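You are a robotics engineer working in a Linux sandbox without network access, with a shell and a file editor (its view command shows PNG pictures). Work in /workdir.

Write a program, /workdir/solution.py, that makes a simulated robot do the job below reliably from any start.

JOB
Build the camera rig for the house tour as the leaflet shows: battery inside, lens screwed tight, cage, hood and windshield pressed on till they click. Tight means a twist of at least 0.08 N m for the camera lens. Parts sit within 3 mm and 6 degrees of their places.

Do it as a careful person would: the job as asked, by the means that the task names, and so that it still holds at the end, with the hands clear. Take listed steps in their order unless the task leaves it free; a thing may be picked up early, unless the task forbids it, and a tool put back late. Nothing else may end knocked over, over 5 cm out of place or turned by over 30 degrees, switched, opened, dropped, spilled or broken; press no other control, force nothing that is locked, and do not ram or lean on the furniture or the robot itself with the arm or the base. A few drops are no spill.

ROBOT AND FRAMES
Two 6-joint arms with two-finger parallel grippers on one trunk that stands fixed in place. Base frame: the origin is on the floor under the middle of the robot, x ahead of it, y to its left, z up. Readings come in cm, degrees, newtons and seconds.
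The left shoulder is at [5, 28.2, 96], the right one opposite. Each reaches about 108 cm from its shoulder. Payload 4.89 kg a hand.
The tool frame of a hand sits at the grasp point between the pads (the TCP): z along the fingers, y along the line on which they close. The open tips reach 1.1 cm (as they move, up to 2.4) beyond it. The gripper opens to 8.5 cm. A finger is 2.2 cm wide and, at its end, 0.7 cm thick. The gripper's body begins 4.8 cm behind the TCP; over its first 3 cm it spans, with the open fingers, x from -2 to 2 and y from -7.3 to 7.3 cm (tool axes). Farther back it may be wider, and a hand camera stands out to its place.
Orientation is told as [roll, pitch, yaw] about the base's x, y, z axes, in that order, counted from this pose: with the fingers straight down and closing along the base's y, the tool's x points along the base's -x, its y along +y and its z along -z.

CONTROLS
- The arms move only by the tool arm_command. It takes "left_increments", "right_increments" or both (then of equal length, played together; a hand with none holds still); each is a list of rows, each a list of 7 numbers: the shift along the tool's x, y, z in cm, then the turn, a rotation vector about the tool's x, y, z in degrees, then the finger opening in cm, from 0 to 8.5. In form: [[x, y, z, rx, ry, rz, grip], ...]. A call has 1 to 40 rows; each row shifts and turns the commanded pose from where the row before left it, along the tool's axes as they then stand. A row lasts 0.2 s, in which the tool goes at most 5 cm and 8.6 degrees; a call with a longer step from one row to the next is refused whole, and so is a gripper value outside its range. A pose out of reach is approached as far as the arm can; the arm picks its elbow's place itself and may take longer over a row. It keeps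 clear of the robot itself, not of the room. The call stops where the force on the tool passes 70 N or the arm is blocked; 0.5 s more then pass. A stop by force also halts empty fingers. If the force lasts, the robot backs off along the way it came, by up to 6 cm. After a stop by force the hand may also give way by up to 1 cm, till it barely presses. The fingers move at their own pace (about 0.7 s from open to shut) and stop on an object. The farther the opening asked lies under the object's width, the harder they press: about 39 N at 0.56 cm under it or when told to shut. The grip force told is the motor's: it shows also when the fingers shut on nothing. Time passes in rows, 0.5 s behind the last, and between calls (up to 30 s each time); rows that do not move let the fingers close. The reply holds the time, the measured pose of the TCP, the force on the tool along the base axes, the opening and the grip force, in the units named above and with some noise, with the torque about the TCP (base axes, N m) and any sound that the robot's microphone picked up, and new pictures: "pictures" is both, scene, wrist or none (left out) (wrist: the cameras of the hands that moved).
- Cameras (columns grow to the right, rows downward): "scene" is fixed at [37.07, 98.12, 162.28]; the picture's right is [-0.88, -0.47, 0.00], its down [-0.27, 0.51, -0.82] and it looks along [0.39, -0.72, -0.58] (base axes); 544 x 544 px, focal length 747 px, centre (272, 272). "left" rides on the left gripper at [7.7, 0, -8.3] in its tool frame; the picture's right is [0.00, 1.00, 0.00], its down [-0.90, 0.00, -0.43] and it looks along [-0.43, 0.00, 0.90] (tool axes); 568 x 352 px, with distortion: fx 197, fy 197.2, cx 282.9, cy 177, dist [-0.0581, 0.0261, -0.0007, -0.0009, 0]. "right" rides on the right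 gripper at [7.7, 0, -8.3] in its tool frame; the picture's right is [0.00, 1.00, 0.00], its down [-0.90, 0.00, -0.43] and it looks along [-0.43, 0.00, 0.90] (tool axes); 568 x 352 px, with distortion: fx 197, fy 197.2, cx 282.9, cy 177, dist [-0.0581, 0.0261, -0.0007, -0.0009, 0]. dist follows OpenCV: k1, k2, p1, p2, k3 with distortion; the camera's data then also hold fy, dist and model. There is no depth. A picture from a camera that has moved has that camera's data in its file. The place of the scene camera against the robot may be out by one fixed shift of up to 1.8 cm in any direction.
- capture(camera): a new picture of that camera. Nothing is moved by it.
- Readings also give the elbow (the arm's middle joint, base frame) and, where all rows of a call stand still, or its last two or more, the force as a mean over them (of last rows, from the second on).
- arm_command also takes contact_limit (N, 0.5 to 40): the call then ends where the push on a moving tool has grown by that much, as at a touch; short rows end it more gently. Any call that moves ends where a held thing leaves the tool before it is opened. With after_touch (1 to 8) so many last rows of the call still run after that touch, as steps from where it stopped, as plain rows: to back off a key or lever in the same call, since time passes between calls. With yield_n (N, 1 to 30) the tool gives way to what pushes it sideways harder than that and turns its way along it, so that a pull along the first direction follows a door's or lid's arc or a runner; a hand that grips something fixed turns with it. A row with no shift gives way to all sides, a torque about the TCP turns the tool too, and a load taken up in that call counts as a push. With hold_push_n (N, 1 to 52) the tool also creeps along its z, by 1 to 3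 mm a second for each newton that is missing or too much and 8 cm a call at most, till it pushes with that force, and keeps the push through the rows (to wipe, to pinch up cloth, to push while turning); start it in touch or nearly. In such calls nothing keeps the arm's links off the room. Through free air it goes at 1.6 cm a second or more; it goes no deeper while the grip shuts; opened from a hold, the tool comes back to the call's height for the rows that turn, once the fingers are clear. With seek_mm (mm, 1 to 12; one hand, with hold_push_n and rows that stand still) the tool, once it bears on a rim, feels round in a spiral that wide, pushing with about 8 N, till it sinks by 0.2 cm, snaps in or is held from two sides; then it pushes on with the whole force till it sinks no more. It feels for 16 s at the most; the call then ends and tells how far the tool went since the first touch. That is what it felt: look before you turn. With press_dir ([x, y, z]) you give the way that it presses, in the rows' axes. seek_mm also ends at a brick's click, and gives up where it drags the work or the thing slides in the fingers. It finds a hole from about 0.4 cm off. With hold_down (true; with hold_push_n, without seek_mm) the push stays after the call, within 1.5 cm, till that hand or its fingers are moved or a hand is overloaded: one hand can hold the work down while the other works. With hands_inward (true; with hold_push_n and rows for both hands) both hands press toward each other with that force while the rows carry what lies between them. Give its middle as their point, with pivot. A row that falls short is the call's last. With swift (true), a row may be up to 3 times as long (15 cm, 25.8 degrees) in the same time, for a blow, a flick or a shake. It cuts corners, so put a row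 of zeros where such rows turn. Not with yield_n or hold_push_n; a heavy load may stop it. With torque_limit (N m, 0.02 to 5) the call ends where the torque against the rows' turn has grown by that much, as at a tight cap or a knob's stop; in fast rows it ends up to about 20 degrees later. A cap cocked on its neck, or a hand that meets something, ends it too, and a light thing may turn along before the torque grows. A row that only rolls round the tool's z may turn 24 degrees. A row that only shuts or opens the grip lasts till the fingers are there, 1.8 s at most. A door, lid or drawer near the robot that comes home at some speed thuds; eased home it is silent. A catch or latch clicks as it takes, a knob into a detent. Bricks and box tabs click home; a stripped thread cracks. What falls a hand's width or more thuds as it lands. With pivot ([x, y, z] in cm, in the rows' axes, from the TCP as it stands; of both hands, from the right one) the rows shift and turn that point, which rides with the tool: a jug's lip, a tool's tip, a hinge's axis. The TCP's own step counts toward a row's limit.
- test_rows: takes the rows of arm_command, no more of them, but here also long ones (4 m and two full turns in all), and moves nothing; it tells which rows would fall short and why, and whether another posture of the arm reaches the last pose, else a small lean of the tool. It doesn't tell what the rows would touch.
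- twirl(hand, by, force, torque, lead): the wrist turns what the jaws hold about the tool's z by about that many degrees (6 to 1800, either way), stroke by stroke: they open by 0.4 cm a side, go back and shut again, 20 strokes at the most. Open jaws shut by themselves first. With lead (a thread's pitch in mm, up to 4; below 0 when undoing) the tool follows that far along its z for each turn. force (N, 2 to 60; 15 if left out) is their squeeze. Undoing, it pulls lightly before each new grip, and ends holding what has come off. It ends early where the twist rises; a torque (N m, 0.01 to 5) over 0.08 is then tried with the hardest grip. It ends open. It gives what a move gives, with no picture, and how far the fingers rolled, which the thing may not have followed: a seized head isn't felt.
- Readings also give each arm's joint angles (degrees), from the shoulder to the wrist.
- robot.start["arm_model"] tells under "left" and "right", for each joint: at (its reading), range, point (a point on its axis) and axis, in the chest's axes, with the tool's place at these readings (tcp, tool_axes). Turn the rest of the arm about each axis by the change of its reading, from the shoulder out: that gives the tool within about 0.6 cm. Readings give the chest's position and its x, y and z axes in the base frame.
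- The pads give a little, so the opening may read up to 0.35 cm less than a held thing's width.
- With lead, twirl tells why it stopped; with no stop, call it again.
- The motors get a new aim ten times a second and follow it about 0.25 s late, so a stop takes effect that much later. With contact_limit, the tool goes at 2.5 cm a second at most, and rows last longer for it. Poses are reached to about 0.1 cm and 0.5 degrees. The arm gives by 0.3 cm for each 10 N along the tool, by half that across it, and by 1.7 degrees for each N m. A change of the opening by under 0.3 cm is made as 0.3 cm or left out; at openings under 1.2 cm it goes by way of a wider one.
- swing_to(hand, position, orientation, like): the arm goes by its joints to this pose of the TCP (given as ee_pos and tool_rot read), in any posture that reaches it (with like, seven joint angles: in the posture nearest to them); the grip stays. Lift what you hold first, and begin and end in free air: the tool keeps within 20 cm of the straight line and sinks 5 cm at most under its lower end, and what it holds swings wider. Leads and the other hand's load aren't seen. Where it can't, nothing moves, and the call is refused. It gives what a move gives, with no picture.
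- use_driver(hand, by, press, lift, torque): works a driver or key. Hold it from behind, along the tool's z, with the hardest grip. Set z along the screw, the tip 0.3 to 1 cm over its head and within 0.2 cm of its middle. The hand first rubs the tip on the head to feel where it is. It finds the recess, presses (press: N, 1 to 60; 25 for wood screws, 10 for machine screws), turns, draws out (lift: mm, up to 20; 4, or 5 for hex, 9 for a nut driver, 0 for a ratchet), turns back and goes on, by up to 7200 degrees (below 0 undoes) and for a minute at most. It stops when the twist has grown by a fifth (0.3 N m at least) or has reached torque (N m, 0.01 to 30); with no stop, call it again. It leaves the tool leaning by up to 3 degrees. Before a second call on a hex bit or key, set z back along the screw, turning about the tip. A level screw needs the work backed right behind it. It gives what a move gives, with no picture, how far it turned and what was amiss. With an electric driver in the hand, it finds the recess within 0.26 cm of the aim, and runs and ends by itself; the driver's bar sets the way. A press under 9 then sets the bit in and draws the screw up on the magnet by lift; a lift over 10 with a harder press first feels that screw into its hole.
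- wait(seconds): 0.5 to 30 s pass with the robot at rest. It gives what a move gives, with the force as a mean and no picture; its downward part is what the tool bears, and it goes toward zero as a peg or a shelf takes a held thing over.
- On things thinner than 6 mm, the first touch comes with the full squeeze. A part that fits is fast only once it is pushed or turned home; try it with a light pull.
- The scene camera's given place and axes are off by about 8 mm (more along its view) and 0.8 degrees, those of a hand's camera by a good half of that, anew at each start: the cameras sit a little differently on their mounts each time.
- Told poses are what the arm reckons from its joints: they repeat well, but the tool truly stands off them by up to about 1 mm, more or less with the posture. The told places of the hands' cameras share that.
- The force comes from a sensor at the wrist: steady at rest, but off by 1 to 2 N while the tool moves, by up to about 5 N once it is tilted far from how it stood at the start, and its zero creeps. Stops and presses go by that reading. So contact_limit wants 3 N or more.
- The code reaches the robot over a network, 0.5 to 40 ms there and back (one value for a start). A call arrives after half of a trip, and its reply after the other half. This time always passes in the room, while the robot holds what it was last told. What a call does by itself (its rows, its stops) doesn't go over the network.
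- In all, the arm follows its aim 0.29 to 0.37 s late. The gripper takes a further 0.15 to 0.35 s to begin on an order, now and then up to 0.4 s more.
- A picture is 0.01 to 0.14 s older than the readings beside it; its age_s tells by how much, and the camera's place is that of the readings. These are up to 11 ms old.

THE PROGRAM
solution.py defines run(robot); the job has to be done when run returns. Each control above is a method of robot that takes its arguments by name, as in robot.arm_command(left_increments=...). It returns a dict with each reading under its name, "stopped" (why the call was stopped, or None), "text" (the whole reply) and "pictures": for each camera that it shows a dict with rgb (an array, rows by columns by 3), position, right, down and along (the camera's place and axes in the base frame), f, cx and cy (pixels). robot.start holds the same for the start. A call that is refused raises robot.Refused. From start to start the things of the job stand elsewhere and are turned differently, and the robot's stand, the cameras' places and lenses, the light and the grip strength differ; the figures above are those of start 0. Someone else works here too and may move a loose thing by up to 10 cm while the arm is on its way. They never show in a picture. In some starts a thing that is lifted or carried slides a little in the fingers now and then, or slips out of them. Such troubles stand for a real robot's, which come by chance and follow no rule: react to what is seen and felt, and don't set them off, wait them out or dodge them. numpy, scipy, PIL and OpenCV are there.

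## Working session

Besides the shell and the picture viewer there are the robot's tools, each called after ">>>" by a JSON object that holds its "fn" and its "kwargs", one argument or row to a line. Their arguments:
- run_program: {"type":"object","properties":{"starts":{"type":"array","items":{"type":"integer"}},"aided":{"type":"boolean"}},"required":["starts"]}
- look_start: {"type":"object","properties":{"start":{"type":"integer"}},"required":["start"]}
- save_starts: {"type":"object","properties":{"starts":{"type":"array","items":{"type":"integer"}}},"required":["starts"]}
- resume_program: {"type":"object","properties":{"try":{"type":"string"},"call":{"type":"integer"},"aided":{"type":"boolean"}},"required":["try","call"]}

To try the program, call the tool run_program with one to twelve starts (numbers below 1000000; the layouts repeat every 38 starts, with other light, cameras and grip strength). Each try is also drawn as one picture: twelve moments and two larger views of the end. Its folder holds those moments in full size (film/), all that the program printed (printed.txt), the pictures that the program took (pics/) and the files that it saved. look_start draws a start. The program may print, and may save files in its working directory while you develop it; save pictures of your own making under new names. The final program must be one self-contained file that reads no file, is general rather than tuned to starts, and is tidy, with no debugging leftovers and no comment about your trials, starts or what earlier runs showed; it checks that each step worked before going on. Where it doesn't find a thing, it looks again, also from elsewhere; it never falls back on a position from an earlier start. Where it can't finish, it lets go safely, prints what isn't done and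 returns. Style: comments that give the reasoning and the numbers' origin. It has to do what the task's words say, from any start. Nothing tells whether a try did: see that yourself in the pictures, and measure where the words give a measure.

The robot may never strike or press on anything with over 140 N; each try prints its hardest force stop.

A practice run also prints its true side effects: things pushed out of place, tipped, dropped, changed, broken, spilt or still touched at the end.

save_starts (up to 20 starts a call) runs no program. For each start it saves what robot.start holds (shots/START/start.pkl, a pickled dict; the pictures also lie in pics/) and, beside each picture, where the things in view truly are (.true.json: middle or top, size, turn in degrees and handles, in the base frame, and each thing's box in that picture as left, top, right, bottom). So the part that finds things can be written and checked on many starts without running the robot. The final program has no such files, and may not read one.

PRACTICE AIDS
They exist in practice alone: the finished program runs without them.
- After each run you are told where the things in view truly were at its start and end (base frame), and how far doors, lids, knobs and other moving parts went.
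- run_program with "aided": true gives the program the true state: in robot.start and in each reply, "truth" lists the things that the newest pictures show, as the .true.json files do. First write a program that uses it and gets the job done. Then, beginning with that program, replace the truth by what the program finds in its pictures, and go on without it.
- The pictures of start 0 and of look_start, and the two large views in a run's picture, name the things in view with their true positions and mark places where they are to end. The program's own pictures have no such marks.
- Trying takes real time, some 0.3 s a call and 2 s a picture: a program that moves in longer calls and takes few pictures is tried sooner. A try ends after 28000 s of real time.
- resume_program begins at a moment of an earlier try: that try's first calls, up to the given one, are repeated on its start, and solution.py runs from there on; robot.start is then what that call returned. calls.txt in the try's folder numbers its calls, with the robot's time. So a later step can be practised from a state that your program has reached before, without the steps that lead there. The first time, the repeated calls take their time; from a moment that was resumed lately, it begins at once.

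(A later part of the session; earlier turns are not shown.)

```bash
cd /workdir && ls src tmp && wc -l src/*.py && cat src/a_base.py src/b_shape.py src/c_bulk.py
```

```text
src:
a_base.py
b_shape.py
c_bulk.py
d_robot.py
e_parts.py
f_view.py
g_fit.py
h_search.py
i_grasp.py
j_hand.py
k_bench.py
l_plan.py
m_job.py

tmp:
C.pkl
C2.pkl
__pycache__
a.png
all13.sh
b.png
ba.py
build.py
cal.pkl
cam.py
col.pkl
cov.py
crops.py
dev.py
devtail.py
dimfit.py
dims.json
dims.py
dry.py
exp.py
explore1.py
eyes.pkl
hand0.py
kin.py
models0.py
mot.py
o1.txt
o13.txt
o2.txt
old_c_view.py
ortho.py
res
scenes0.png
scenes12.png
scenes18.png
scenes24.png
scenes30.png
scenes6.png
show2.py
show3.py
survey_prog.py
sv.py
sw.txt
swfit.py
t1.py
t10.py
t11.py
t12.py
t13.py
t14.py
t15.py
t16.py
t17.py
t18.py
t19.py
t2.py
t20.py
t21.py
t22.py
t23.py
t24.py
t25.py
t3.py
t4.py
t5.py
t6.py
t7.py
t8.py
t9.py
truth.py
    94 src/a_base.py
   182 src/b_shape.py
    92 src/c_bulk.py
   136 src/d_robot.py
   134 src/e_parts.py
   161 src/f_view.py
   156 src/g_fit.py
   167 src/h_search.py
   101 src/i_grasp.py
   152 src/j_hand.py
   329 src/k_bench.py
   133 src/l_plan.py
   242 src/m_job.py
  2079 total
import functools
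import itertools

import cv2
import numpy as np
from scipy import ndimage
from scipy.spatial import ConvexHull
from scipy.spatial.transform import Rotation

# ----------------------------------------------------------------------------------------------
# Poses: 4 x 4 matrices or stacks of them, lengths in cm, angles in degrees
# ----------------------------------------------------------------------------------------------

X, Y, Z = np.eye(3)
FINGERS_DOWN = np.diag([-1.0, 1.0, -1.0])       # the tool's axes at roll = pitch = yaw = 0


def unit(v):
    v = np.asarray(v, float)
    return v / np.maximum(np.linalg.norm(v, axis=-1, keepdims=True), 1e-12)


def pose(place=(0, 0, 0), axes=np.eye(3)):
    """One pose, or a stack of them where places or axes are stacked."""
    T = np.zeros(np.broadcast_shapes(np.shape(place)[:-1], np.shape(axes)[:-2]) + (4, 4))
    T[..., :3, :3], T[..., :3, 3], T[..., 3, 3] = axes, place, 1
    return T


def shift(x=0.0, y=0.0, z=0.0):
    return pose((x, y, z))


def turn(axis, degrees=1.0):
    """A turn about the axis; an axis that is not a unit vector scales the angle."""
    vector = np.asarray(axis, float) * np.asarray(degrees, float)[..., None]
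    axes = Rotation.from_rotvec(vector.reshape(-1, 3), degrees=True).as_matrix()
    return pose(axes=axes.reshape(*vector.shape, 3))


def inv(T):
    axes = np.swapaxes(T[..., :3, :3], -1, -2)
    return pose(-(axes @ T[..., :3, 3:])[..., 0], axes)


def apply(T, points):
    """Points (n, 3) moved by one pose, or by each of a stack of poses."""
    points = np.asarray(points, float)
    if T.ndim == 2:
        return points @ T[:3, :3].T + T[:3, 3]
    return points @ np.swapaxes(T[..., :3, :3], -1, -2) + T[..., None, :3, 3]


def turn_vector(T):
    return Rotation.from_matrix(T[..., :3, :3]).as_rotvec(degrees=True)


def angle_between(a, b):
    return np.degrees(np.arccos(np.clip((unit(a) * unit(b)).sum(-1), -1, 1)))


def angle_about(axis, a, b):
    """The signed angle from a to b, seen along the unit axis."""
    flat = (a * b).sum(-1) - (a * axis).sum(-1) * (b * axis).sum(-1)
    return np.degrees(np.arctan2((np.cross(a, b) * axis).sum(-1), flat))


def align(a, b):
    """The shortest turn that takes direction a to direction b."""
    return turn(unit(np.cross(a, b)), angle_between(a, b))


def frame(place, z, x):
    """The pose at place with this z axis, and its x axis as near to x as can be."""
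    z = unit(z)
    y = unit(np.cross(z, x))
    return pose(place, np.stack(np.broadcast_arrays(np.cross(y, z), y, z), -1))


def blend(A, B, shares):
    between = pose(A[:3, 3] + np.multiply.outer(shares, B[:3, 3] - A[:3, 3]), A[:3, :3])
    return between @ turn(turn_vector(inv(A) @ B), shares)


def gap(A, B):
    """The distance and the angle between two poses."""
    D = inv(A) @ B
    cosine = (D[..., 0, 0] + D[..., 1, 1] + D[..., 2, 2] - 1) / 2
    return np.linalg.norm(D[..., :3, 3], axis=-1), np.degrees(np.arccos(np.clip(cosine, -1, 1)))


def wrap(degrees):
    return (degrees + 180) % 360 - 180


# ----------------------------------------------------------------------------------------------
# Solids: what a thing should look like from a given eye point
# ----------------------------------------------------------------------------------------------

(BLACK, GREY, PALE, METAL, RED, BLUE, GLASS, GREEN, ORANGE, YELLOW, PANEL, PAPER, BOARD, TABLE,
 ROOM) = range(15)              # paints; ROOM stands for all that lies round the table


def spread_on_sphere(count):
    """Unit vectors on a Fibonacci spiral."""
    z, a = 1 - (2 * np.arange(count) + 1) / count, 2.399963 * np.arange(count)
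    return np.c_[np.sqrt(1 - z * z) * np.cos(a), np.sqrt(1 - z * z) * np.sin(a), z]


DIRECTIONS = spread_on_sphere(150)      # about 17 degrees apart


class Block:
    """A convex solid, given by its corners."""

    def __init__(self, corners, paint):
        self.corners, self.paint = np.array(corners, float), paint
        hull = ConvexHull(self.corners)
        self.planes = np.unique(hull.equations.round(7), axis=0)
        on = np.abs(self.corners @ self.planes[:, :3].T + self.planes[:, 3]) < 1e-5
        self.edges = [(self.corners[i], self.corners[j])
                      for i, j in itertools.combinations(hull.vertices, 2)
                      if (on[i] & on[j]).sum() >= 2]


class Turned:
    """A solid turned about an axis along z; its profile is a list of (radius, z)."""

    def __init__(self, profile, paint, centre=(0, 0)):
        self.profile, self.paint, self.centre = np.array(profile, float), paint, centre


def span(size):
    return (-size / 2, size / 2) if np.isscalar(size) else size


def box(x, y, z, paint):
    """Each extent is a (from, to) pair, or a size about zero."""
    return Block(list(itertools.product(span(x), span(y), span(z))), paint)


def walls(outer, inner, z, paint, centre=(0, 0)):
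    """The four walls of a rectangular socket; outer and inner are sizes along x and y."""
    (a, b), (c, d), (x, y) = np.array(outer) / 2, np.array(inner) / 2, centre
    return [box(np.add(x, xs), np.add(y, ys), z, paint) for xs, ys in (
        ((-a, a), (d, b)), ((-a, a), (-b, -d)), ((c, a), (-d, d)), ((-a, -c), (-d, d)))]


class Shape:
    """A union of solids that can be hit by rays and tells where its edges are seen."""

    SPACING = 0.237     # between the points on an edge: 2 to 4 pixels at the usual distances

    def __init__(self, solids):
        self.blocks = [s for s in solids if isinstance(s, Block)]
        self.turned = [s for s in solids if isinstance(s, Turned)]
        most = max([len(b.planes) for b in self.blocks], default=1)
        self.planes = np.array([np.resize(b.planes, (most, 4)) for b in self.blocks])
        self.planes = self.planes.reshape(-1, most, 4)
        self.cones = np.array([[*s.centre, *a, *(b - a)] for s in self.turned
                               for a, b in zip(s.profile, s.profile[1:])]).reshape(-1, 6)
        self.paints = np.array([b.paint for b in self.blocks]
                               + [s.paint for s in self.turned for _ in s.profile[1:]])
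        points, tangents = [], []
        for a, b in (edge for block in self.blocks for edge in block.edges):
            share = self.shares(np.linalg.norm(b - a))
            points.append(a + share[:, None] * (b - a))
            tangents.append(np.tile(unit(b - a), (len(share), 1)))
        for s in self.turned:
            for radius, z in np.unique(s.profile[s.profile[:, 0] > 0], axis=0):
                a = 2 * np.pi * self.shares(2 * np.pi * radius)
                points.append(np.c_[radius * np.cos(a), radius * np.sin(a), 0 * a] + [*s.centre, z])
                tangents.append(np.c_[-np.sin(a), np.cos(a), 0 * a])
        self.points, self.tangents = np.vstack(points), np.vstack(tangents)
        self.sides = np.array([[cx, cy, r + s * dr, z + s * dz, dr, dz]
                               for cx, cy, r, z, dr, dz in self.cones if abs(dz) > 0.05
                               for s in self.shares(np.hypot(dr, dz))]).reshape(-1, 6)
        self.hull = self.points[ConvexHull(self.points).vertices]
        self.low, self.high = self.points.min(0), self.points.max(0)
        self.middle = (self.low + self.high) / 2
        self.radius = np.linalg.norm(self.points - self.middle, axis=1).max() + 0.1

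    def shares(self, length):
        count = int(length / self.SPACING) + 1
        return (np.arange(count) + 0.5) / count

    def cast(self, eye, rays):
        """For unit rays from the eye: distance to the first surface, its normal, its paint."""
        depth, normal = np.full(len(rays), np.inf), np.zeros((len(rays), 3))
        paint = np.full(len(rays), -1)
        toward = self.middle - eye
        near = np.flatnonzero(toward @ toward - (rays @ toward) ** 2 < self.radius ** 2)
        rays, each = rays[near], np.arange(len(near))
        if len(near) and self.blocks:
            slope = (rays @ self.planes[..., :3].reshape(-1, 3).T + 1e-12).reshape(
                len(rays), *self.planes.shape[:2])
            t = -(self.planes[..., :3] @ eye + self.planes[..., 3]) / slope
            entering = np.where(slope < 0, t, -np.inf)
            first = entering.max(2)
            first[(first > np.where(slope > 0, t, np.inf).min(2)) | (first < 0)] = np.inf
            which = first.argmin(1)
            depth[near], paint[near] = first[each, which], self.paints[which]
            normal[near] = self.planes[which, entering[each, which].argmax(1), :3]
        if len(near) and len(self.cones):
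            cx, cy, r, z, dr, dz = self.cones.T
            climb = rays[:, 2:] + 1e-9
            u, v = rays[:, :1] / climb, rays[:, 1:2] / climb
            ax, ay = eye[0] - cx + u * (z - eye[2]), eye[1] - cy + v * (z - eye[2])
            a = (u * u + v * v) * dz * dz - dr * dr + 1e-12
            b = (ax * u + ay * v) * dz - r * dr
            with np.errstate(invalid="ignore"):
                root = np.sqrt(b * b - a * (ax * ax + ay * ay - r * r))
            s = np.stack([(-b - root) / a, (-b + root) / a])
            t = (z + s * dz - eye[2]) / climb
            t = np.where((s >= 0) & (s <= 1) & (t > 0), t, np.inf).min(0)
            which = t.argmin(1)
            won = t[each, which] < depth[near]
            t, which, near = t[each, which][won], which[won], near[won]
            outward = unit(eye[:2] + t[:, None] * rays[won, :2] - self.cones[which, :2])
            n = unit(np.c_[outward * dz[which, None], -dr[which]])
            normal[near] = -n * np.sign((n * rays[won]).sum(1, keepdims=True))
            depth[near], paint[near] = t, self.paints[len(self.blocks) + which]
        paint[np.isinf(depth)] = -1
        return depth, normal, paint

    def contours(self, eye):
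        """Points and tangents where the turned solids curve out of sight."""
        cx, cy, r, z, dr, dz = self.sides.T
        ex, ey = eye[0] - cx, eye[1] - cy
        with np.errstate(invalid="ignore"):
            half = np.arccos((r + (eye[2] - z) * dr / dz) / (np.hypot(ex, ey) + 1e-9))
        a = np.arctan2(ey, ex) + np.stack([half, -half])
        points = np.stack([cx + r * np.cos(a), cy + r * np.sin(a), z + 0 * a], -1)
        tangents = unit(np.stack([dr * np.cos(a), dr * np.sin(a), dz + 0 * a], -1))
        return points.reshape(-1, 3), tangents.reshape(-1, 3)

    def outline(self, eye, step=1):
        """The edge points that the eye sees, the direction across each edge, and the paints
        (-1: whatever lies behind) and normals on its two sides.

        A ray just to either side of a point tells whether something hides it, and whether it
        is an edge at all or only a seam between two solids."""
        points, tangents = (np.vstack(pair) for pair in
                            zip((self.points, self.tangents), self.contours(eye)))
        index = np.flatnonzero(~np.isnan(points[:, 0]))[::step]
        points, tangents = points[index], tangents[index]
        distance = np.linalg.norm(points - eye, axis=1)
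        across = np.cross(tangents, unit(points - eye))
        end_on = np.linalg.norm(across, axis=1) < 0.3
        across = unit(across)
        rays = unit(np.vstack([points - 0.003 * across, points + 0.003 * across]) - eye)
        depth, normal, paint = (np.reshape(v, (2, len(points), *v.shape[1:]))
                                for v in self.cast(eye, rays))
        depth = np.minimum(depth - distance, 9.0)
        real = ((paint[0] != paint[1]) | (np.abs(depth[0] - depth[1]) > 0.3)
                | ((normal[0] * normal[1]).sum(1) < 0.75))
        seen = real & ~end_on & (np.abs(depth.min(0)) < 0.3) & (depth.max(0) > -0.08)
        return points[seen], across[seen], paint[:, seen], normal[:, seen]


    def faces(self):
        """As seen from each of the DIRECTIONS: evenly spread points on the visible surface, their
        paints, and the area of the silhouette. The first few points are evenly spread too."""
        spots = 2 * ((np.arange(1500)[:, None] * [0.7548777, 0.5698403]) % 1) - 1   # R2 sequence
        points, paints, areas = [], [], []
        for F in frame(self.middle, DIRECTIONS, X):
            reach = np.abs(apply(inv(F), self.points)[:, :2]).max(0)
            eye = apply(F, 10 * self.radius * Z)
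            rays = unit(apply(F, np.c_[spots * reach * 1.1, np.zeros(len(spots))]) - eye)
            depth, _, paint = self.cast(eye, rays)
            hits = np.resize(np.flatnonzero(paint >= 0), 400)
            points.append(eye + depth[hits, None] * rays[hits])
            paints.append(paint[hits])
            areas.append(np.mean(paint >= 0) * 4.84 * reach.prod())
        return np.array(points, np.float32), np.array(paints), np.array(areas)


# ----------------------------------------------------------------------------------------------
# Clearances
# ----------------------------------------------------------------------------------------------

class Bulk:
    """Boxes with rounded corners that enclose something; poses may be stacked, (..., n, 4, 4)."""

    def __init__(self, poses, halves, radii):
        self.poses, self.halves, self.radii = poses, halves, radii

    def __add__(self, other):
        lead = np.broadcast_shapes(self.poses.shape[:-3], other.poses.shape[:-3])
        poses = [np.broadcast_to(b.poses, lead + b.poses.shape[-3:]) for b in (self, other)]
        return Bulk(np.concatenate(poses, -3), np.vstack([self.halves, other.halves]),
                    np.r_[self.radii, other.radii])

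    def at(self, T):
        return Bulk(T[..., None, :, :] @ self.poses, self.halves, self.radii)

    def grown(self, margin):
        return Bulk(self.poses, self.halves, self.radii + margin)

    def reach(self, direction):
        """How far it extends in a unit direction."""
        extents = (np.abs(direction @ self.poses[..., :3, :3]) * self.halves).sum(-1)
        return (self.poses[..., :3, 3] @ direction + extents + self.radii).max(-1)

    def clearance(self, others, enough=2.0):
        """For each stacked pose the gap to the others: never too large, below 0 on overlap."""
        mine, theirs = self.poses.reshape(-1, len(self.radii), 4, 4), others.poses.reshape(-1, 4, 4)
        least = np.full(len(mine), float(enough))
        axes, places = theirs[:, :3, :3], theirs[:, :3, 3]
        centres = mine[..., :3, 3] @ np.swapaxes(axes, 0, 1).reshape(3, -1)
        centres = centres.reshape(*mine.shape[:2], len(axes), 3)
        centres -= np.einsum("kij,ki->kj", axes, places)
        outside = np.linalg.norm(np.maximum(np.abs(centres) - others.halves, 0), axis=-1)
        reach = np.linalg.norm(self.halves, axis=1) + self.radii
        m, i, k = np.nonzero(outside - reach[:, None] - others.radii < enough)
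        # Each near pair in the other box's frame. The gap along any line is a lower bound; it is
        # exact along a face's normal, across two edges, or between the nearest points.
        R, t = np.swapaxes(axes[k], 1, 2) @ mine[m, i, :3, :3], centres[m, i, k]
        a, b, point = self.halves[i], others.halves[k], t
        for _ in range(3):
            on_other = np.clip(point, -b, b)
            local = np.clip(np.einsum("pij,pi->pj", R, on_other - t), -a, a)
            point = t + np.einsum("pij,pj->pi", R, local)
        own = np.swapaxes(R, 1, 2)
        lines = unit(np.concatenate([np.broadcast_to(np.eye(3), R.shape), own,
                                     (point - np.clip(point, -b, b))[:, None]]
                                    + [np.cross(own, e) for e in np.eye(3)], 1))
        gaps = (np.abs(lines @ t[..., None]) - np.abs(lines) @ b[..., None]
                - np.abs(lines @ R) @ a[..., None])[..., 0]
        gaps[np.linalg.norm(lines, axis=-1) < 0.5] = -np.inf
        np.minimum.at(least, m, gaps.max(1, initial=-np.inf) - self.radii[i] - others.radii[k])
        return least

    def cast(self, eye, rays):
        """For unit rays from the eye: the distance to the first box that does not hold the eye."""
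        depth = np.full(len(rays), np.inf)
        for T, half, radius in zip(self.poses.reshape(-1, 4, 4), self.halves, self.radii):
            toward, half = T[:3, 3] - eye, half + radius
            near = np.flatnonzero(toward @ toward - (rays @ toward) ** 2 < half @ half)
            slope = rays[near] @ T[:3, :3] + 1e-12
            middle, reach = toward @ T[:3, :3] / slope, half / np.abs(slope)
            first = (middle - reach).max(1)
            hit = (first < (middle + reach).min(1)) & (first > 0)
            depth[near[hit]] = np.minimum(depth[near[hit]], first[hit])
        return depth


NOTHING = Bulk(np.zeros((0, 4, 4)), np.zeros((0, 3)), np.zeros(0))


def crate(x, y, z, radius=0.0):
    """A box along the axes; each extent is a (from, to) pair, or a size about zero."""
    ends = np.array([span(x), span(y), span(z)], float)
    return Bulk(pose(ends.mean(1))[None], np.abs(ends @ [-0.5, 0.5])[None], np.array([radius]))


def bar(a, b, radius, width=0.0):
    """A rod from a to b, widened across itself toward x."""
    a, b = np.array(a, float), np.array(b, float)
    across = X if abs(unit(b - a)[0]) < 0.99 else Y
    return crate(width, 0, (0, np.linalg.norm(b - a)), radius).at(frame(a, b - a, across))


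def drum(radius, z):
    """An eight-sided prism round a cylinder along z."""
    side = crate(2 * radius, 0.83 * radius, z)
    return sum((side.at(turn(Z, a)) for a in (45, 90, 135)), side)
```

```bash
cd /workdir && cat src/d_robot.py src/e_parts.py
```

```text
# ----------------------------------------------------------------------------------------------
# The robot's build
# ----------------------------------------------------------------------------------------------

JOINTS = [0, 1, 3, 4, 5, 6]     # of the seven readings the third belongs to no joint


def rotated(v, axis, degrees):
    a = np.radians(degrees)[..., None]
    along = axis * (axis * v).sum(-1, keepdims=True)
    return along + (v - along) * np.cos(a) + np.cross(axis, v) * np.sin(a)


class Kinematics:
    """One arm as robot.start describes it: a vertical axis, three parallel ones and a wrist."""

    def __init__(self, start, side):
        model, chest = start["arm_model"][side], np.array(start["chest position"])
        self.at = np.array(model["at"])[JOINTS]
        self.low, self.high = np.array(model["range"])[JOINTS].T
        self.axes = unit(np.array(model["axis"])[JOINTS])
        self.points = np.array(model["point"])[JOINTS] + chest
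        x, _, z = np.array(model["tool_axes"])
        self.tool = frame(np.array(model["tcp"]) + chest, z, x)
        self.hand_length = (self.tool[:3, 3] - self.points[4]) @ z
        self.wrist = self.tool[:3, 3] - self.hand_length * z

    def links(self, q):
        """How each of the six links has moved from its described place: (n, 6, 4, 4)."""
        q = np.atleast_2d(q)
        T, moved = np.eye(4), []
        for i in range(6):
            step = np.tile(np.eye(4), (len(q), 1, 1))
            step[:, :3, :3] = Rotation.from_rotvec(
                (q[:, i:i + 1] - self.at[i]) * self.axes[i], degrees=True).as_matrix()
            step[:, :3, 3] = self.points[i] - step[:, :3, :3] @ self.points[i]
            T = T @ step
            moved.append(T)
        return np.stack(moved, 1)

    def forward(self, q):
        return self.links(q)[:, 5] @ self.tool

    def inverse(self, T):
        """Joint angles (n, 6) for a stack of poses, NaN where out of reach.

        Elbow and wrist stay bent the way they are at the start, so that any two solutions
        are joined by a path that meets no singular posture."""
        T = np.reshape(T, (-1, 4, 4))
        (up, n0, _, _, a5, _), (base, shoulder, elbow, pitch, _, _) = self.axes, self.points
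        x, z = T[:, :3, 0], T[:, :3, 2]
        wrist = T[:, :3, 3] - self.hand_length * z
        ahead = unit(np.cross(n0, up)) * np.sign(np.cross(n0, up) @ (self.wrist - base))
        aside = (self.wrist - base) @ n0
        with np.errstate(invalid="ignore"):
            out = np.sqrt((np.cross(wrist - base, up) ** 2).sum(1) - aside ** 2)
            q1 = angle_about(up, out[:, None] * ahead + aside * n0, wrist - base)
            # With the first joint turned back, the next three make a chain in one plane.
            x, z, wrist = (rotated(v, up, -q1) for v in (x, z, wrist - base))
            axis5 = unit(np.cross(n0, z)) * np.sign(np.cross(n0, self.tool[:3, 2]) @ a5)
            target = base + wrist - axis5 * ((self.wrist - pitch) @ a5) - shoulder
            upper, fore, target = (v - n0 * (v @ n0)[..., None]
                                   for v in (elbow - shoulder, pitch - elbow, target))
            bent = angle_about(n0, upper, fore)
            cosine = ((target ** 2).sum(1) - upper @ upper - fore @ fore) / (
                2 * np.linalg.norm(upper) * np.linalg.norm(fore))
            q3 = np.sign(bent) * np.degrees(np.arccos(cosine)) - bent
        q2 = angle_about(n0, upper + rotated(fore, n0, q3), target)
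        total = angle_about(n0, a5, axis5)
        x, z = (rotated(v, n0, -total) for v in (x, z))
        q5 = angle_about(a5, self.tool[:3, 2], z)
        q6 = angle_about(self.axes[5], self.tool[:3, 0], rotated(x, a5, -q5))
        signs = [1, 1, np.sign(self.axes[2] @ n0), np.sign(self.axes[3] @ n0), 1, 1]
        q = self.at + np.stack([q1, q2, q3, total - q2 - q3, q5, q6], 1) * signs
        middle = (self.low + self.high) / 2
        q = middle + wrap(q - middle)
        q[~((q >= self.low) & (q <= self.high)).all(1)] = np.nan
        return q


def fingertip(width):
    """How far the fingers reach past the TCP: each swings on a link of 5.7 cm."""
    return -3.285 + np.sqrt(32.66 - (width / 2 - 0.58) ** 2)


def finger_links(width):
    """The pivots (0, y, z) of one finger's linkage: inner root, inner end, outer end, knuckle."""
    tip, swing = fingertip(width), np.radians(46) * (1 - width / 8.5) - 0.12
    return np.array([(0, 1.32, -7.75), (0, width / 2 + 0.75, tip - 4.45),
                     (0, width / 2 + 2.55, tip - 5.1),
                     (0, 3.06 + 3.17 * np.cos(swing), -8.35 + 3.17 * np.sin(swing))])


def finger_bulk(width):
    face, tip = width / 2, fingertip(width)
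    one = (crate(2.2, (face, face + 0.7), (tip - 3.8, tip - 0.25))
           + crate(1.7, (face, face + 0.7), (tip - 0.3, tip))
           + crate(1.5, (face + 0.7, face + 1.35), (tip - 3.8, tip - 0.6)))
    return one + one.at(turn(Z, 180))


def palm_bulk(width):
    """The hand but for its two finger ends: linkage, body, camera and plug."""
    root, inner, outer, knuckle = finger_links(width)
    one = bar(root, inner, 0.7, 2.6) + bar(inner, outer, 0.7, 1.4) + bar(outer, knuckle, 0.8, 1.2)
    return (one + one.at(turn(Z, 180)) + crate(4.0, 7.6, (-9.0, -5.3))
            + crate(2.0, 3.0, (-13.0, -11.0), 2.8) + crate((6.5, 10.3), 4.0, (-12.4, -8.5))
            + crate((3.0, 8.0), 3.0, (-14.5, -11.0)) + crate((-5.7, -3.0), 3.4, (-13.0, -8.9)))


def hand_bulk(width):
    """Only the fingers' shape is known closely enough to do without a margin."""
    return finger_bulk(width) + palm_bulk(width).grown(0.3)


def arm_bulk(kin, q):
    """The arm from the shoulder to the flange, at each of the joint angles q."""
    _, shoulder, elbow, pitch, roll, _ = kin.points
    tool, out = kin.tool[:3, 2], unit(kin.wrist - roll)
    upper_end = elbow + kin.axes[1] * (kin.axes[1] @ (shoulder - elbow))
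    rods = [(1, shoulder, upper_end, 6.0), (2, elbow, upper_end, 6.5), (2, elbow, pitch, 4.5),
            (3, pitch + 2 * unit(pitch - roll), roll, 4.2), (4, roll - 2 * out, kin.wrist, 4.2),
            (4, kin.wrist - 2 * tool, kin.wrist + 8 * tool, 4.2)]
    links = kin.links(q)
    return sum((bar(a, b, radius).at(links[:, i]) for i, a, b, radius in rods), NOTHING)


# One finger's end, seen from its tip's middle on the gripping face: rubber, plate and backing.
PAD = [Block([(side * x, y, z) for side in (1, -1) for y in layer
              for x, z in ((1.095, -3.76), (1.095, -0.48), (0.95, -0.14), (0.61, 0))], paint)
       for layer, paint in (((0, 0.15), BLACK), ((0.15, 0.67), GREY))]
PAD += [Block([(x, y, z) for x in span(1.38) for y, z in (
    (0.67, -3.76), (1.35, -3.76), (1.35, -1.16), (1.15, -0.66), (0.67, -0.66))], BLACK)]
PAD_SHAPE, PAD_ROOT = Shape(PAD), crate(2.8, (-0.1, 1.8), (-6, -3.6))


# ----------------------------------------------------------------------------------------------
# The things of the job. Sizes are measured from close pictures and with the gripper's jaws.
# ----------------------------------------------------------------------------------------------

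TABLE_TOP, BOARD_TOP = 74.0, 74.8


def tripod_solids():
    """The origin is on the table under the column; the single leg points back, along +y."""
    solids = walls((3.56, 2.96), (2.5, 1.9), (5.2, 10.0), BLACK)
    solids += [box(3.56, 2.96, (4.0, 5.2), BLACK),
               Turned([(0, 2.4), (2.4, 2.4), (2.4, 4.0), (0, 4.0)], BLACK)]
    leg = [(r, y, z) for r, width, heights in ((1.5, 2.24, (2.2, 3.83)), (9.23, 1.42, (0.4, 1.08)))
           for y in span(width) for z in heights]
    return solids + [Block(apply(turn(Z, a), leg), GREY) for a in (90, 210, 330)]


def cage_solids():
    """The origin is under the skirt; the round socket is at -x, the square shoe at +x."""
    return (walls((4.58, 3.98), (3.66, 3.06), (0, 2.85), RED)
            + walls((3.66, 3.06), (2.8, 2.2), (1.15, 2.85), RED)
            + walls((6.48, 3.98), (5.73, 3.33), (3.4, 4.57), RED)
            + walls((2.38, 2.38), (1.48, 1.48), (3.4, 4.97), METAL, (6.9, 0))
            + [box(16.4, 3.98, (2.85, 3.4), RED),
               Turned([(1.3, 3.4), (1.3, 5.18), (0.86, 5.18), (0.86, 3.4)], BLACK, (-6.7, 0))])


def camera_solids():
    """The origin is on the back; the lens mount faces +z, the red button +y."""
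    button = [(1.7 + 0.52 * np.cos(a), y, 1.58 + 0.52 * np.sin(a))
              for a in np.radians(np.arange(22.5, 360, 45)) for y in (2.7, 2.8)]
    return [box(5.6, 5.54, (0, 3.19), PALE), box(4.37, (-1.31, 2.36), (-0.02, 0), BLACK),
            Turned([(1.64, 3.19), (1.64, 3.2), (0, 3.2)], BLACK, (0, 0.57)),
            Turned([(1.19, 3.2), (1.19, 3.62), (0, 3.62)], METAL, (0, 0.57)),
            Turned([(0.82, 3.62), (0.82, 3.72), (0, 3.72)], GREEN, (0, 0.57)), Block(button, RED)]


def light_solids():
    """The origin is under the foot; the panel and the rails for the filter face -y."""
    solids = [box(1.38, 1.38, (0, 2.16), BLACK), box(5.38, (-1.0, 1.16), (2.16, 6.44), BLACK),
              box(4.75, (-1.7, -1.0), (2.16, 2.55), BLACK),
              box(4.75, (-1.7, -1.41), (2.55, 2.89), BLACK),
              box(4.0, (-1.02, -1.0), (2.86, 6.26), PANEL)]
    for side in (1, -1):
        solids += [box((side * 2.375, side * 2.69), (-1.7, -1.0), (2.16, 6.44), BLACK),
                   box((side * 2.04, side * 2.375), (-1.7, -1.41), (2.89, 6.44), BLACK)]
    return solids


def ring(outer, inner, top, centre):
    return Turned([(outer, 0.8), (outer, top), (inner, top), (inner, 0.8)], BOARD, centre)


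SOLIDS = {
    "table": [box(80, 125, (-3, 0), TABLE)],
    "left board": [box(25, 24, (0, 0.8), BOARD),
                   *walls((2.95, 3.55), (1.95, 2.55), (0.8, 2.0), BOARD, (-7, -7))],
    "right board": [box(25, 24, (0, 0.8), BOARD), ring(1.65, 0.85, 2.4, (6, -1)),
                    ring(0.65, 0, 2.0, (6, -8)),
                    *walls((2.5, 2.5), (1.5, 1.5), (0.8, 2.2), BOARD, (6, 7)),
                    *walls((1.4, 5.7), (0.4, 4.7), (0.8, 2.0), BOARD, (-7, -7.5))],
    "leaflet": [box((0.5, 19.5), 42, (0, 0.15), PAPER), box((14, 14.2), 26, (0, 24), PAPER),
                Block([(x + d, y, z) for y in span(42.1) for x, z in ((0, 0.1), (14.9, 26.6))
                       for d in (0, 0.15)], PAPER)],
    "tripod": tripod_solids(),
    "battery": [box(2.4, 1.8, (0, 6.2), BLUE)],
    "cage": cage_solids(),
    "camera": camera_solids(),
    "lens": [Turned([(0, 0.65), (1.22, 0.65), (1.22, 0), (1.61, 0), (1.66, 0.8), (1.66, 2.28),
                     (1.33, 2.28), (1.33, 3.0), (1.1, 3.0)], BLACK),
             Turned([(1.1, 3.0), (0, 3.05)], GLASS)],
    "hood": [Turned([(1.45, 0), (1.81, 0), (1.81, 0.72), (2.04, 0.72), (2.04, 2.0), (1.68, 2.0),
                     (1.68, 0.8), (1.45, 0.8), (1.45, 0)], GREY)],
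    "light": light_solids(),
    "filter": [Block([(side * x, y, z) for side in (1, -1) for y in span(0.28)
                      for x, z in ((2.3, 0), (2.3, 4.82), (1.91, 5.32))], ORANGE)],
    "microphone": [Turned([(0, 0), (0.77, 0), (0.77, 3.82)], BLACK),
                   Turned([(0, 3.82), (1.1, 3.82), (1.1, 4.25), (0.8, 4.25), (0.8, 7.85),
                           (0.6, 8.15), (0, 8.15)], METAL)],
    "windshield": [Turned([(0, 3.9), (0.85, 3.9), (0.85, 0), (1.4, 0), (1.69, 0.42), (1.69, 4.14),
                           (1.55, 4.79), (1.18, 5.39), (0, 5.7)], YELLOW)],
}
BULKS = {
    "table": crate(80, 125, (-74, 0)),
    "left board": crate(25, 24, (0, 0.8)) + crate(2.95, 3.55, (0, 2.0)).at(shift(-7, -7)),
    "right board": sum((crate(x, y, (0, top)).at(shift(*centre)) for x, y, top, centre in (
        (25, 24, 0.8, (0, 0)), (3.3, 3.3, 2.4, (6, -1)), (1.3, 1.3, 2.0, (6, -8)),
        (2.5, 2.5, 2.2, (6, 7)), (1.4, 5.7, 2.0, (-7, -7.5)))), NOTHING),
    "leaflet": crate((0, 9), 42, (0, 30.5)).at(turn(Y, 29.3)) + crate((8, 19.5), 42, (0, 14)),
    "tripod": sum((crate(8.6, 2.24, 1.2).at(turn(Z, a) @ shift(5.0, 0, 2.0) @ turn(Y, 19.5))
                   for a in (90, 210, 330)), crate(3.56, 2.96, (4, 10)) + crate(4.8, 4.8, (0, 4))),
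    "battery": crate(2.4, 1.8, (0, 6.2)),
    "cage": (crate(4.58, 3.98, (0, 2.85)) + crate(16.4, 3.98, (2.85, 3.4))
             + crate(6.48, 3.98, (3.4, 4.57)) + crate((5.71, 8.09), 2.38, (3.4, 4.97))
             + crate((-8.0, -5.4), 2.6, (3.4, 5.18))),
    "camera": (crate(5.6, 5.54, (0, 3.2)) + crate(2.4, (-0.63, 1.77), (3.2, 3.72))
               + crate((0.8, 2.6), (2.7, 2.9), (0.7, 2.5))),     # no finger may near the button
    "lens": drum(1.66, (0, 3.0)),
    "hood": drum(2.04, (0, 2.0)),
    "light": sum((crate(x, (-1.7, -1.0), z) for x, z in (
        (5.38, (2.16, 2.89)), ((2.04, 2.69), (2.16, 6.44)), ((-2.69, -2.04), (2.16, 6.44)))),
        crate(1.38, 1.38, (0, 2.16)) + crate(5.38, (-1.0, 1.16), (2.16, 6.44))),
    "filter": crate(4.6, 0.28, (0, 5.32)),
    "microphone": crate(1.6, 1.6, (0, 8.15)) + crate(2.2, 2.2, (3.82, 4.25)),
    "windshield": drum(1.69, (0, 5.7)),
}


class Thing:
    """Something on the table. spins: how many turns about its z leave it the same. ups: which of
    its own directions may point up when it lies about; with none it only ever stands flat."""

    def __init__(self, name, spins=1, ups=(), yaws=range(0, 360, 15)):
        self.name, self.shape, self.bulk, self.ups = name, Shape(SOLIDS[name]), BULKS[name], ups
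        self.symmetries = turn(Z, np.arange(0, 360, 360 / spins))
        self.stances = np.zeros((0, 4, 4))
        for up in ups or [Z]:
            for T in turn(Z, yaws) @ inv(frame((0, 0, 0), up, Y if up[0] else X)):
                if not (gap(T @ self.symmetries, self.stances[:, None])[1] < 1).any():
                    self.stances = np.r_[self.stances, [T]]
        self.pose = None
        self.views = []         # the pictures that show it where it is now

    @property
    def middle(self):
        return apply(self.pose, self.shape.middle)

    def like(self, T, other):
        """Of the poses that look just like T, the one that is nearest to the other."""
        if len(self.symmetries) > 2:
            return frame(T[:3, 3], T[:3, 2], align(other[:3, 2], T[:3, 2])[:3, :3] @ other[:3, 0])
        return (T @ self.symmetries)[gap(T @ self.symmetries, other)[1].argmin()]
```

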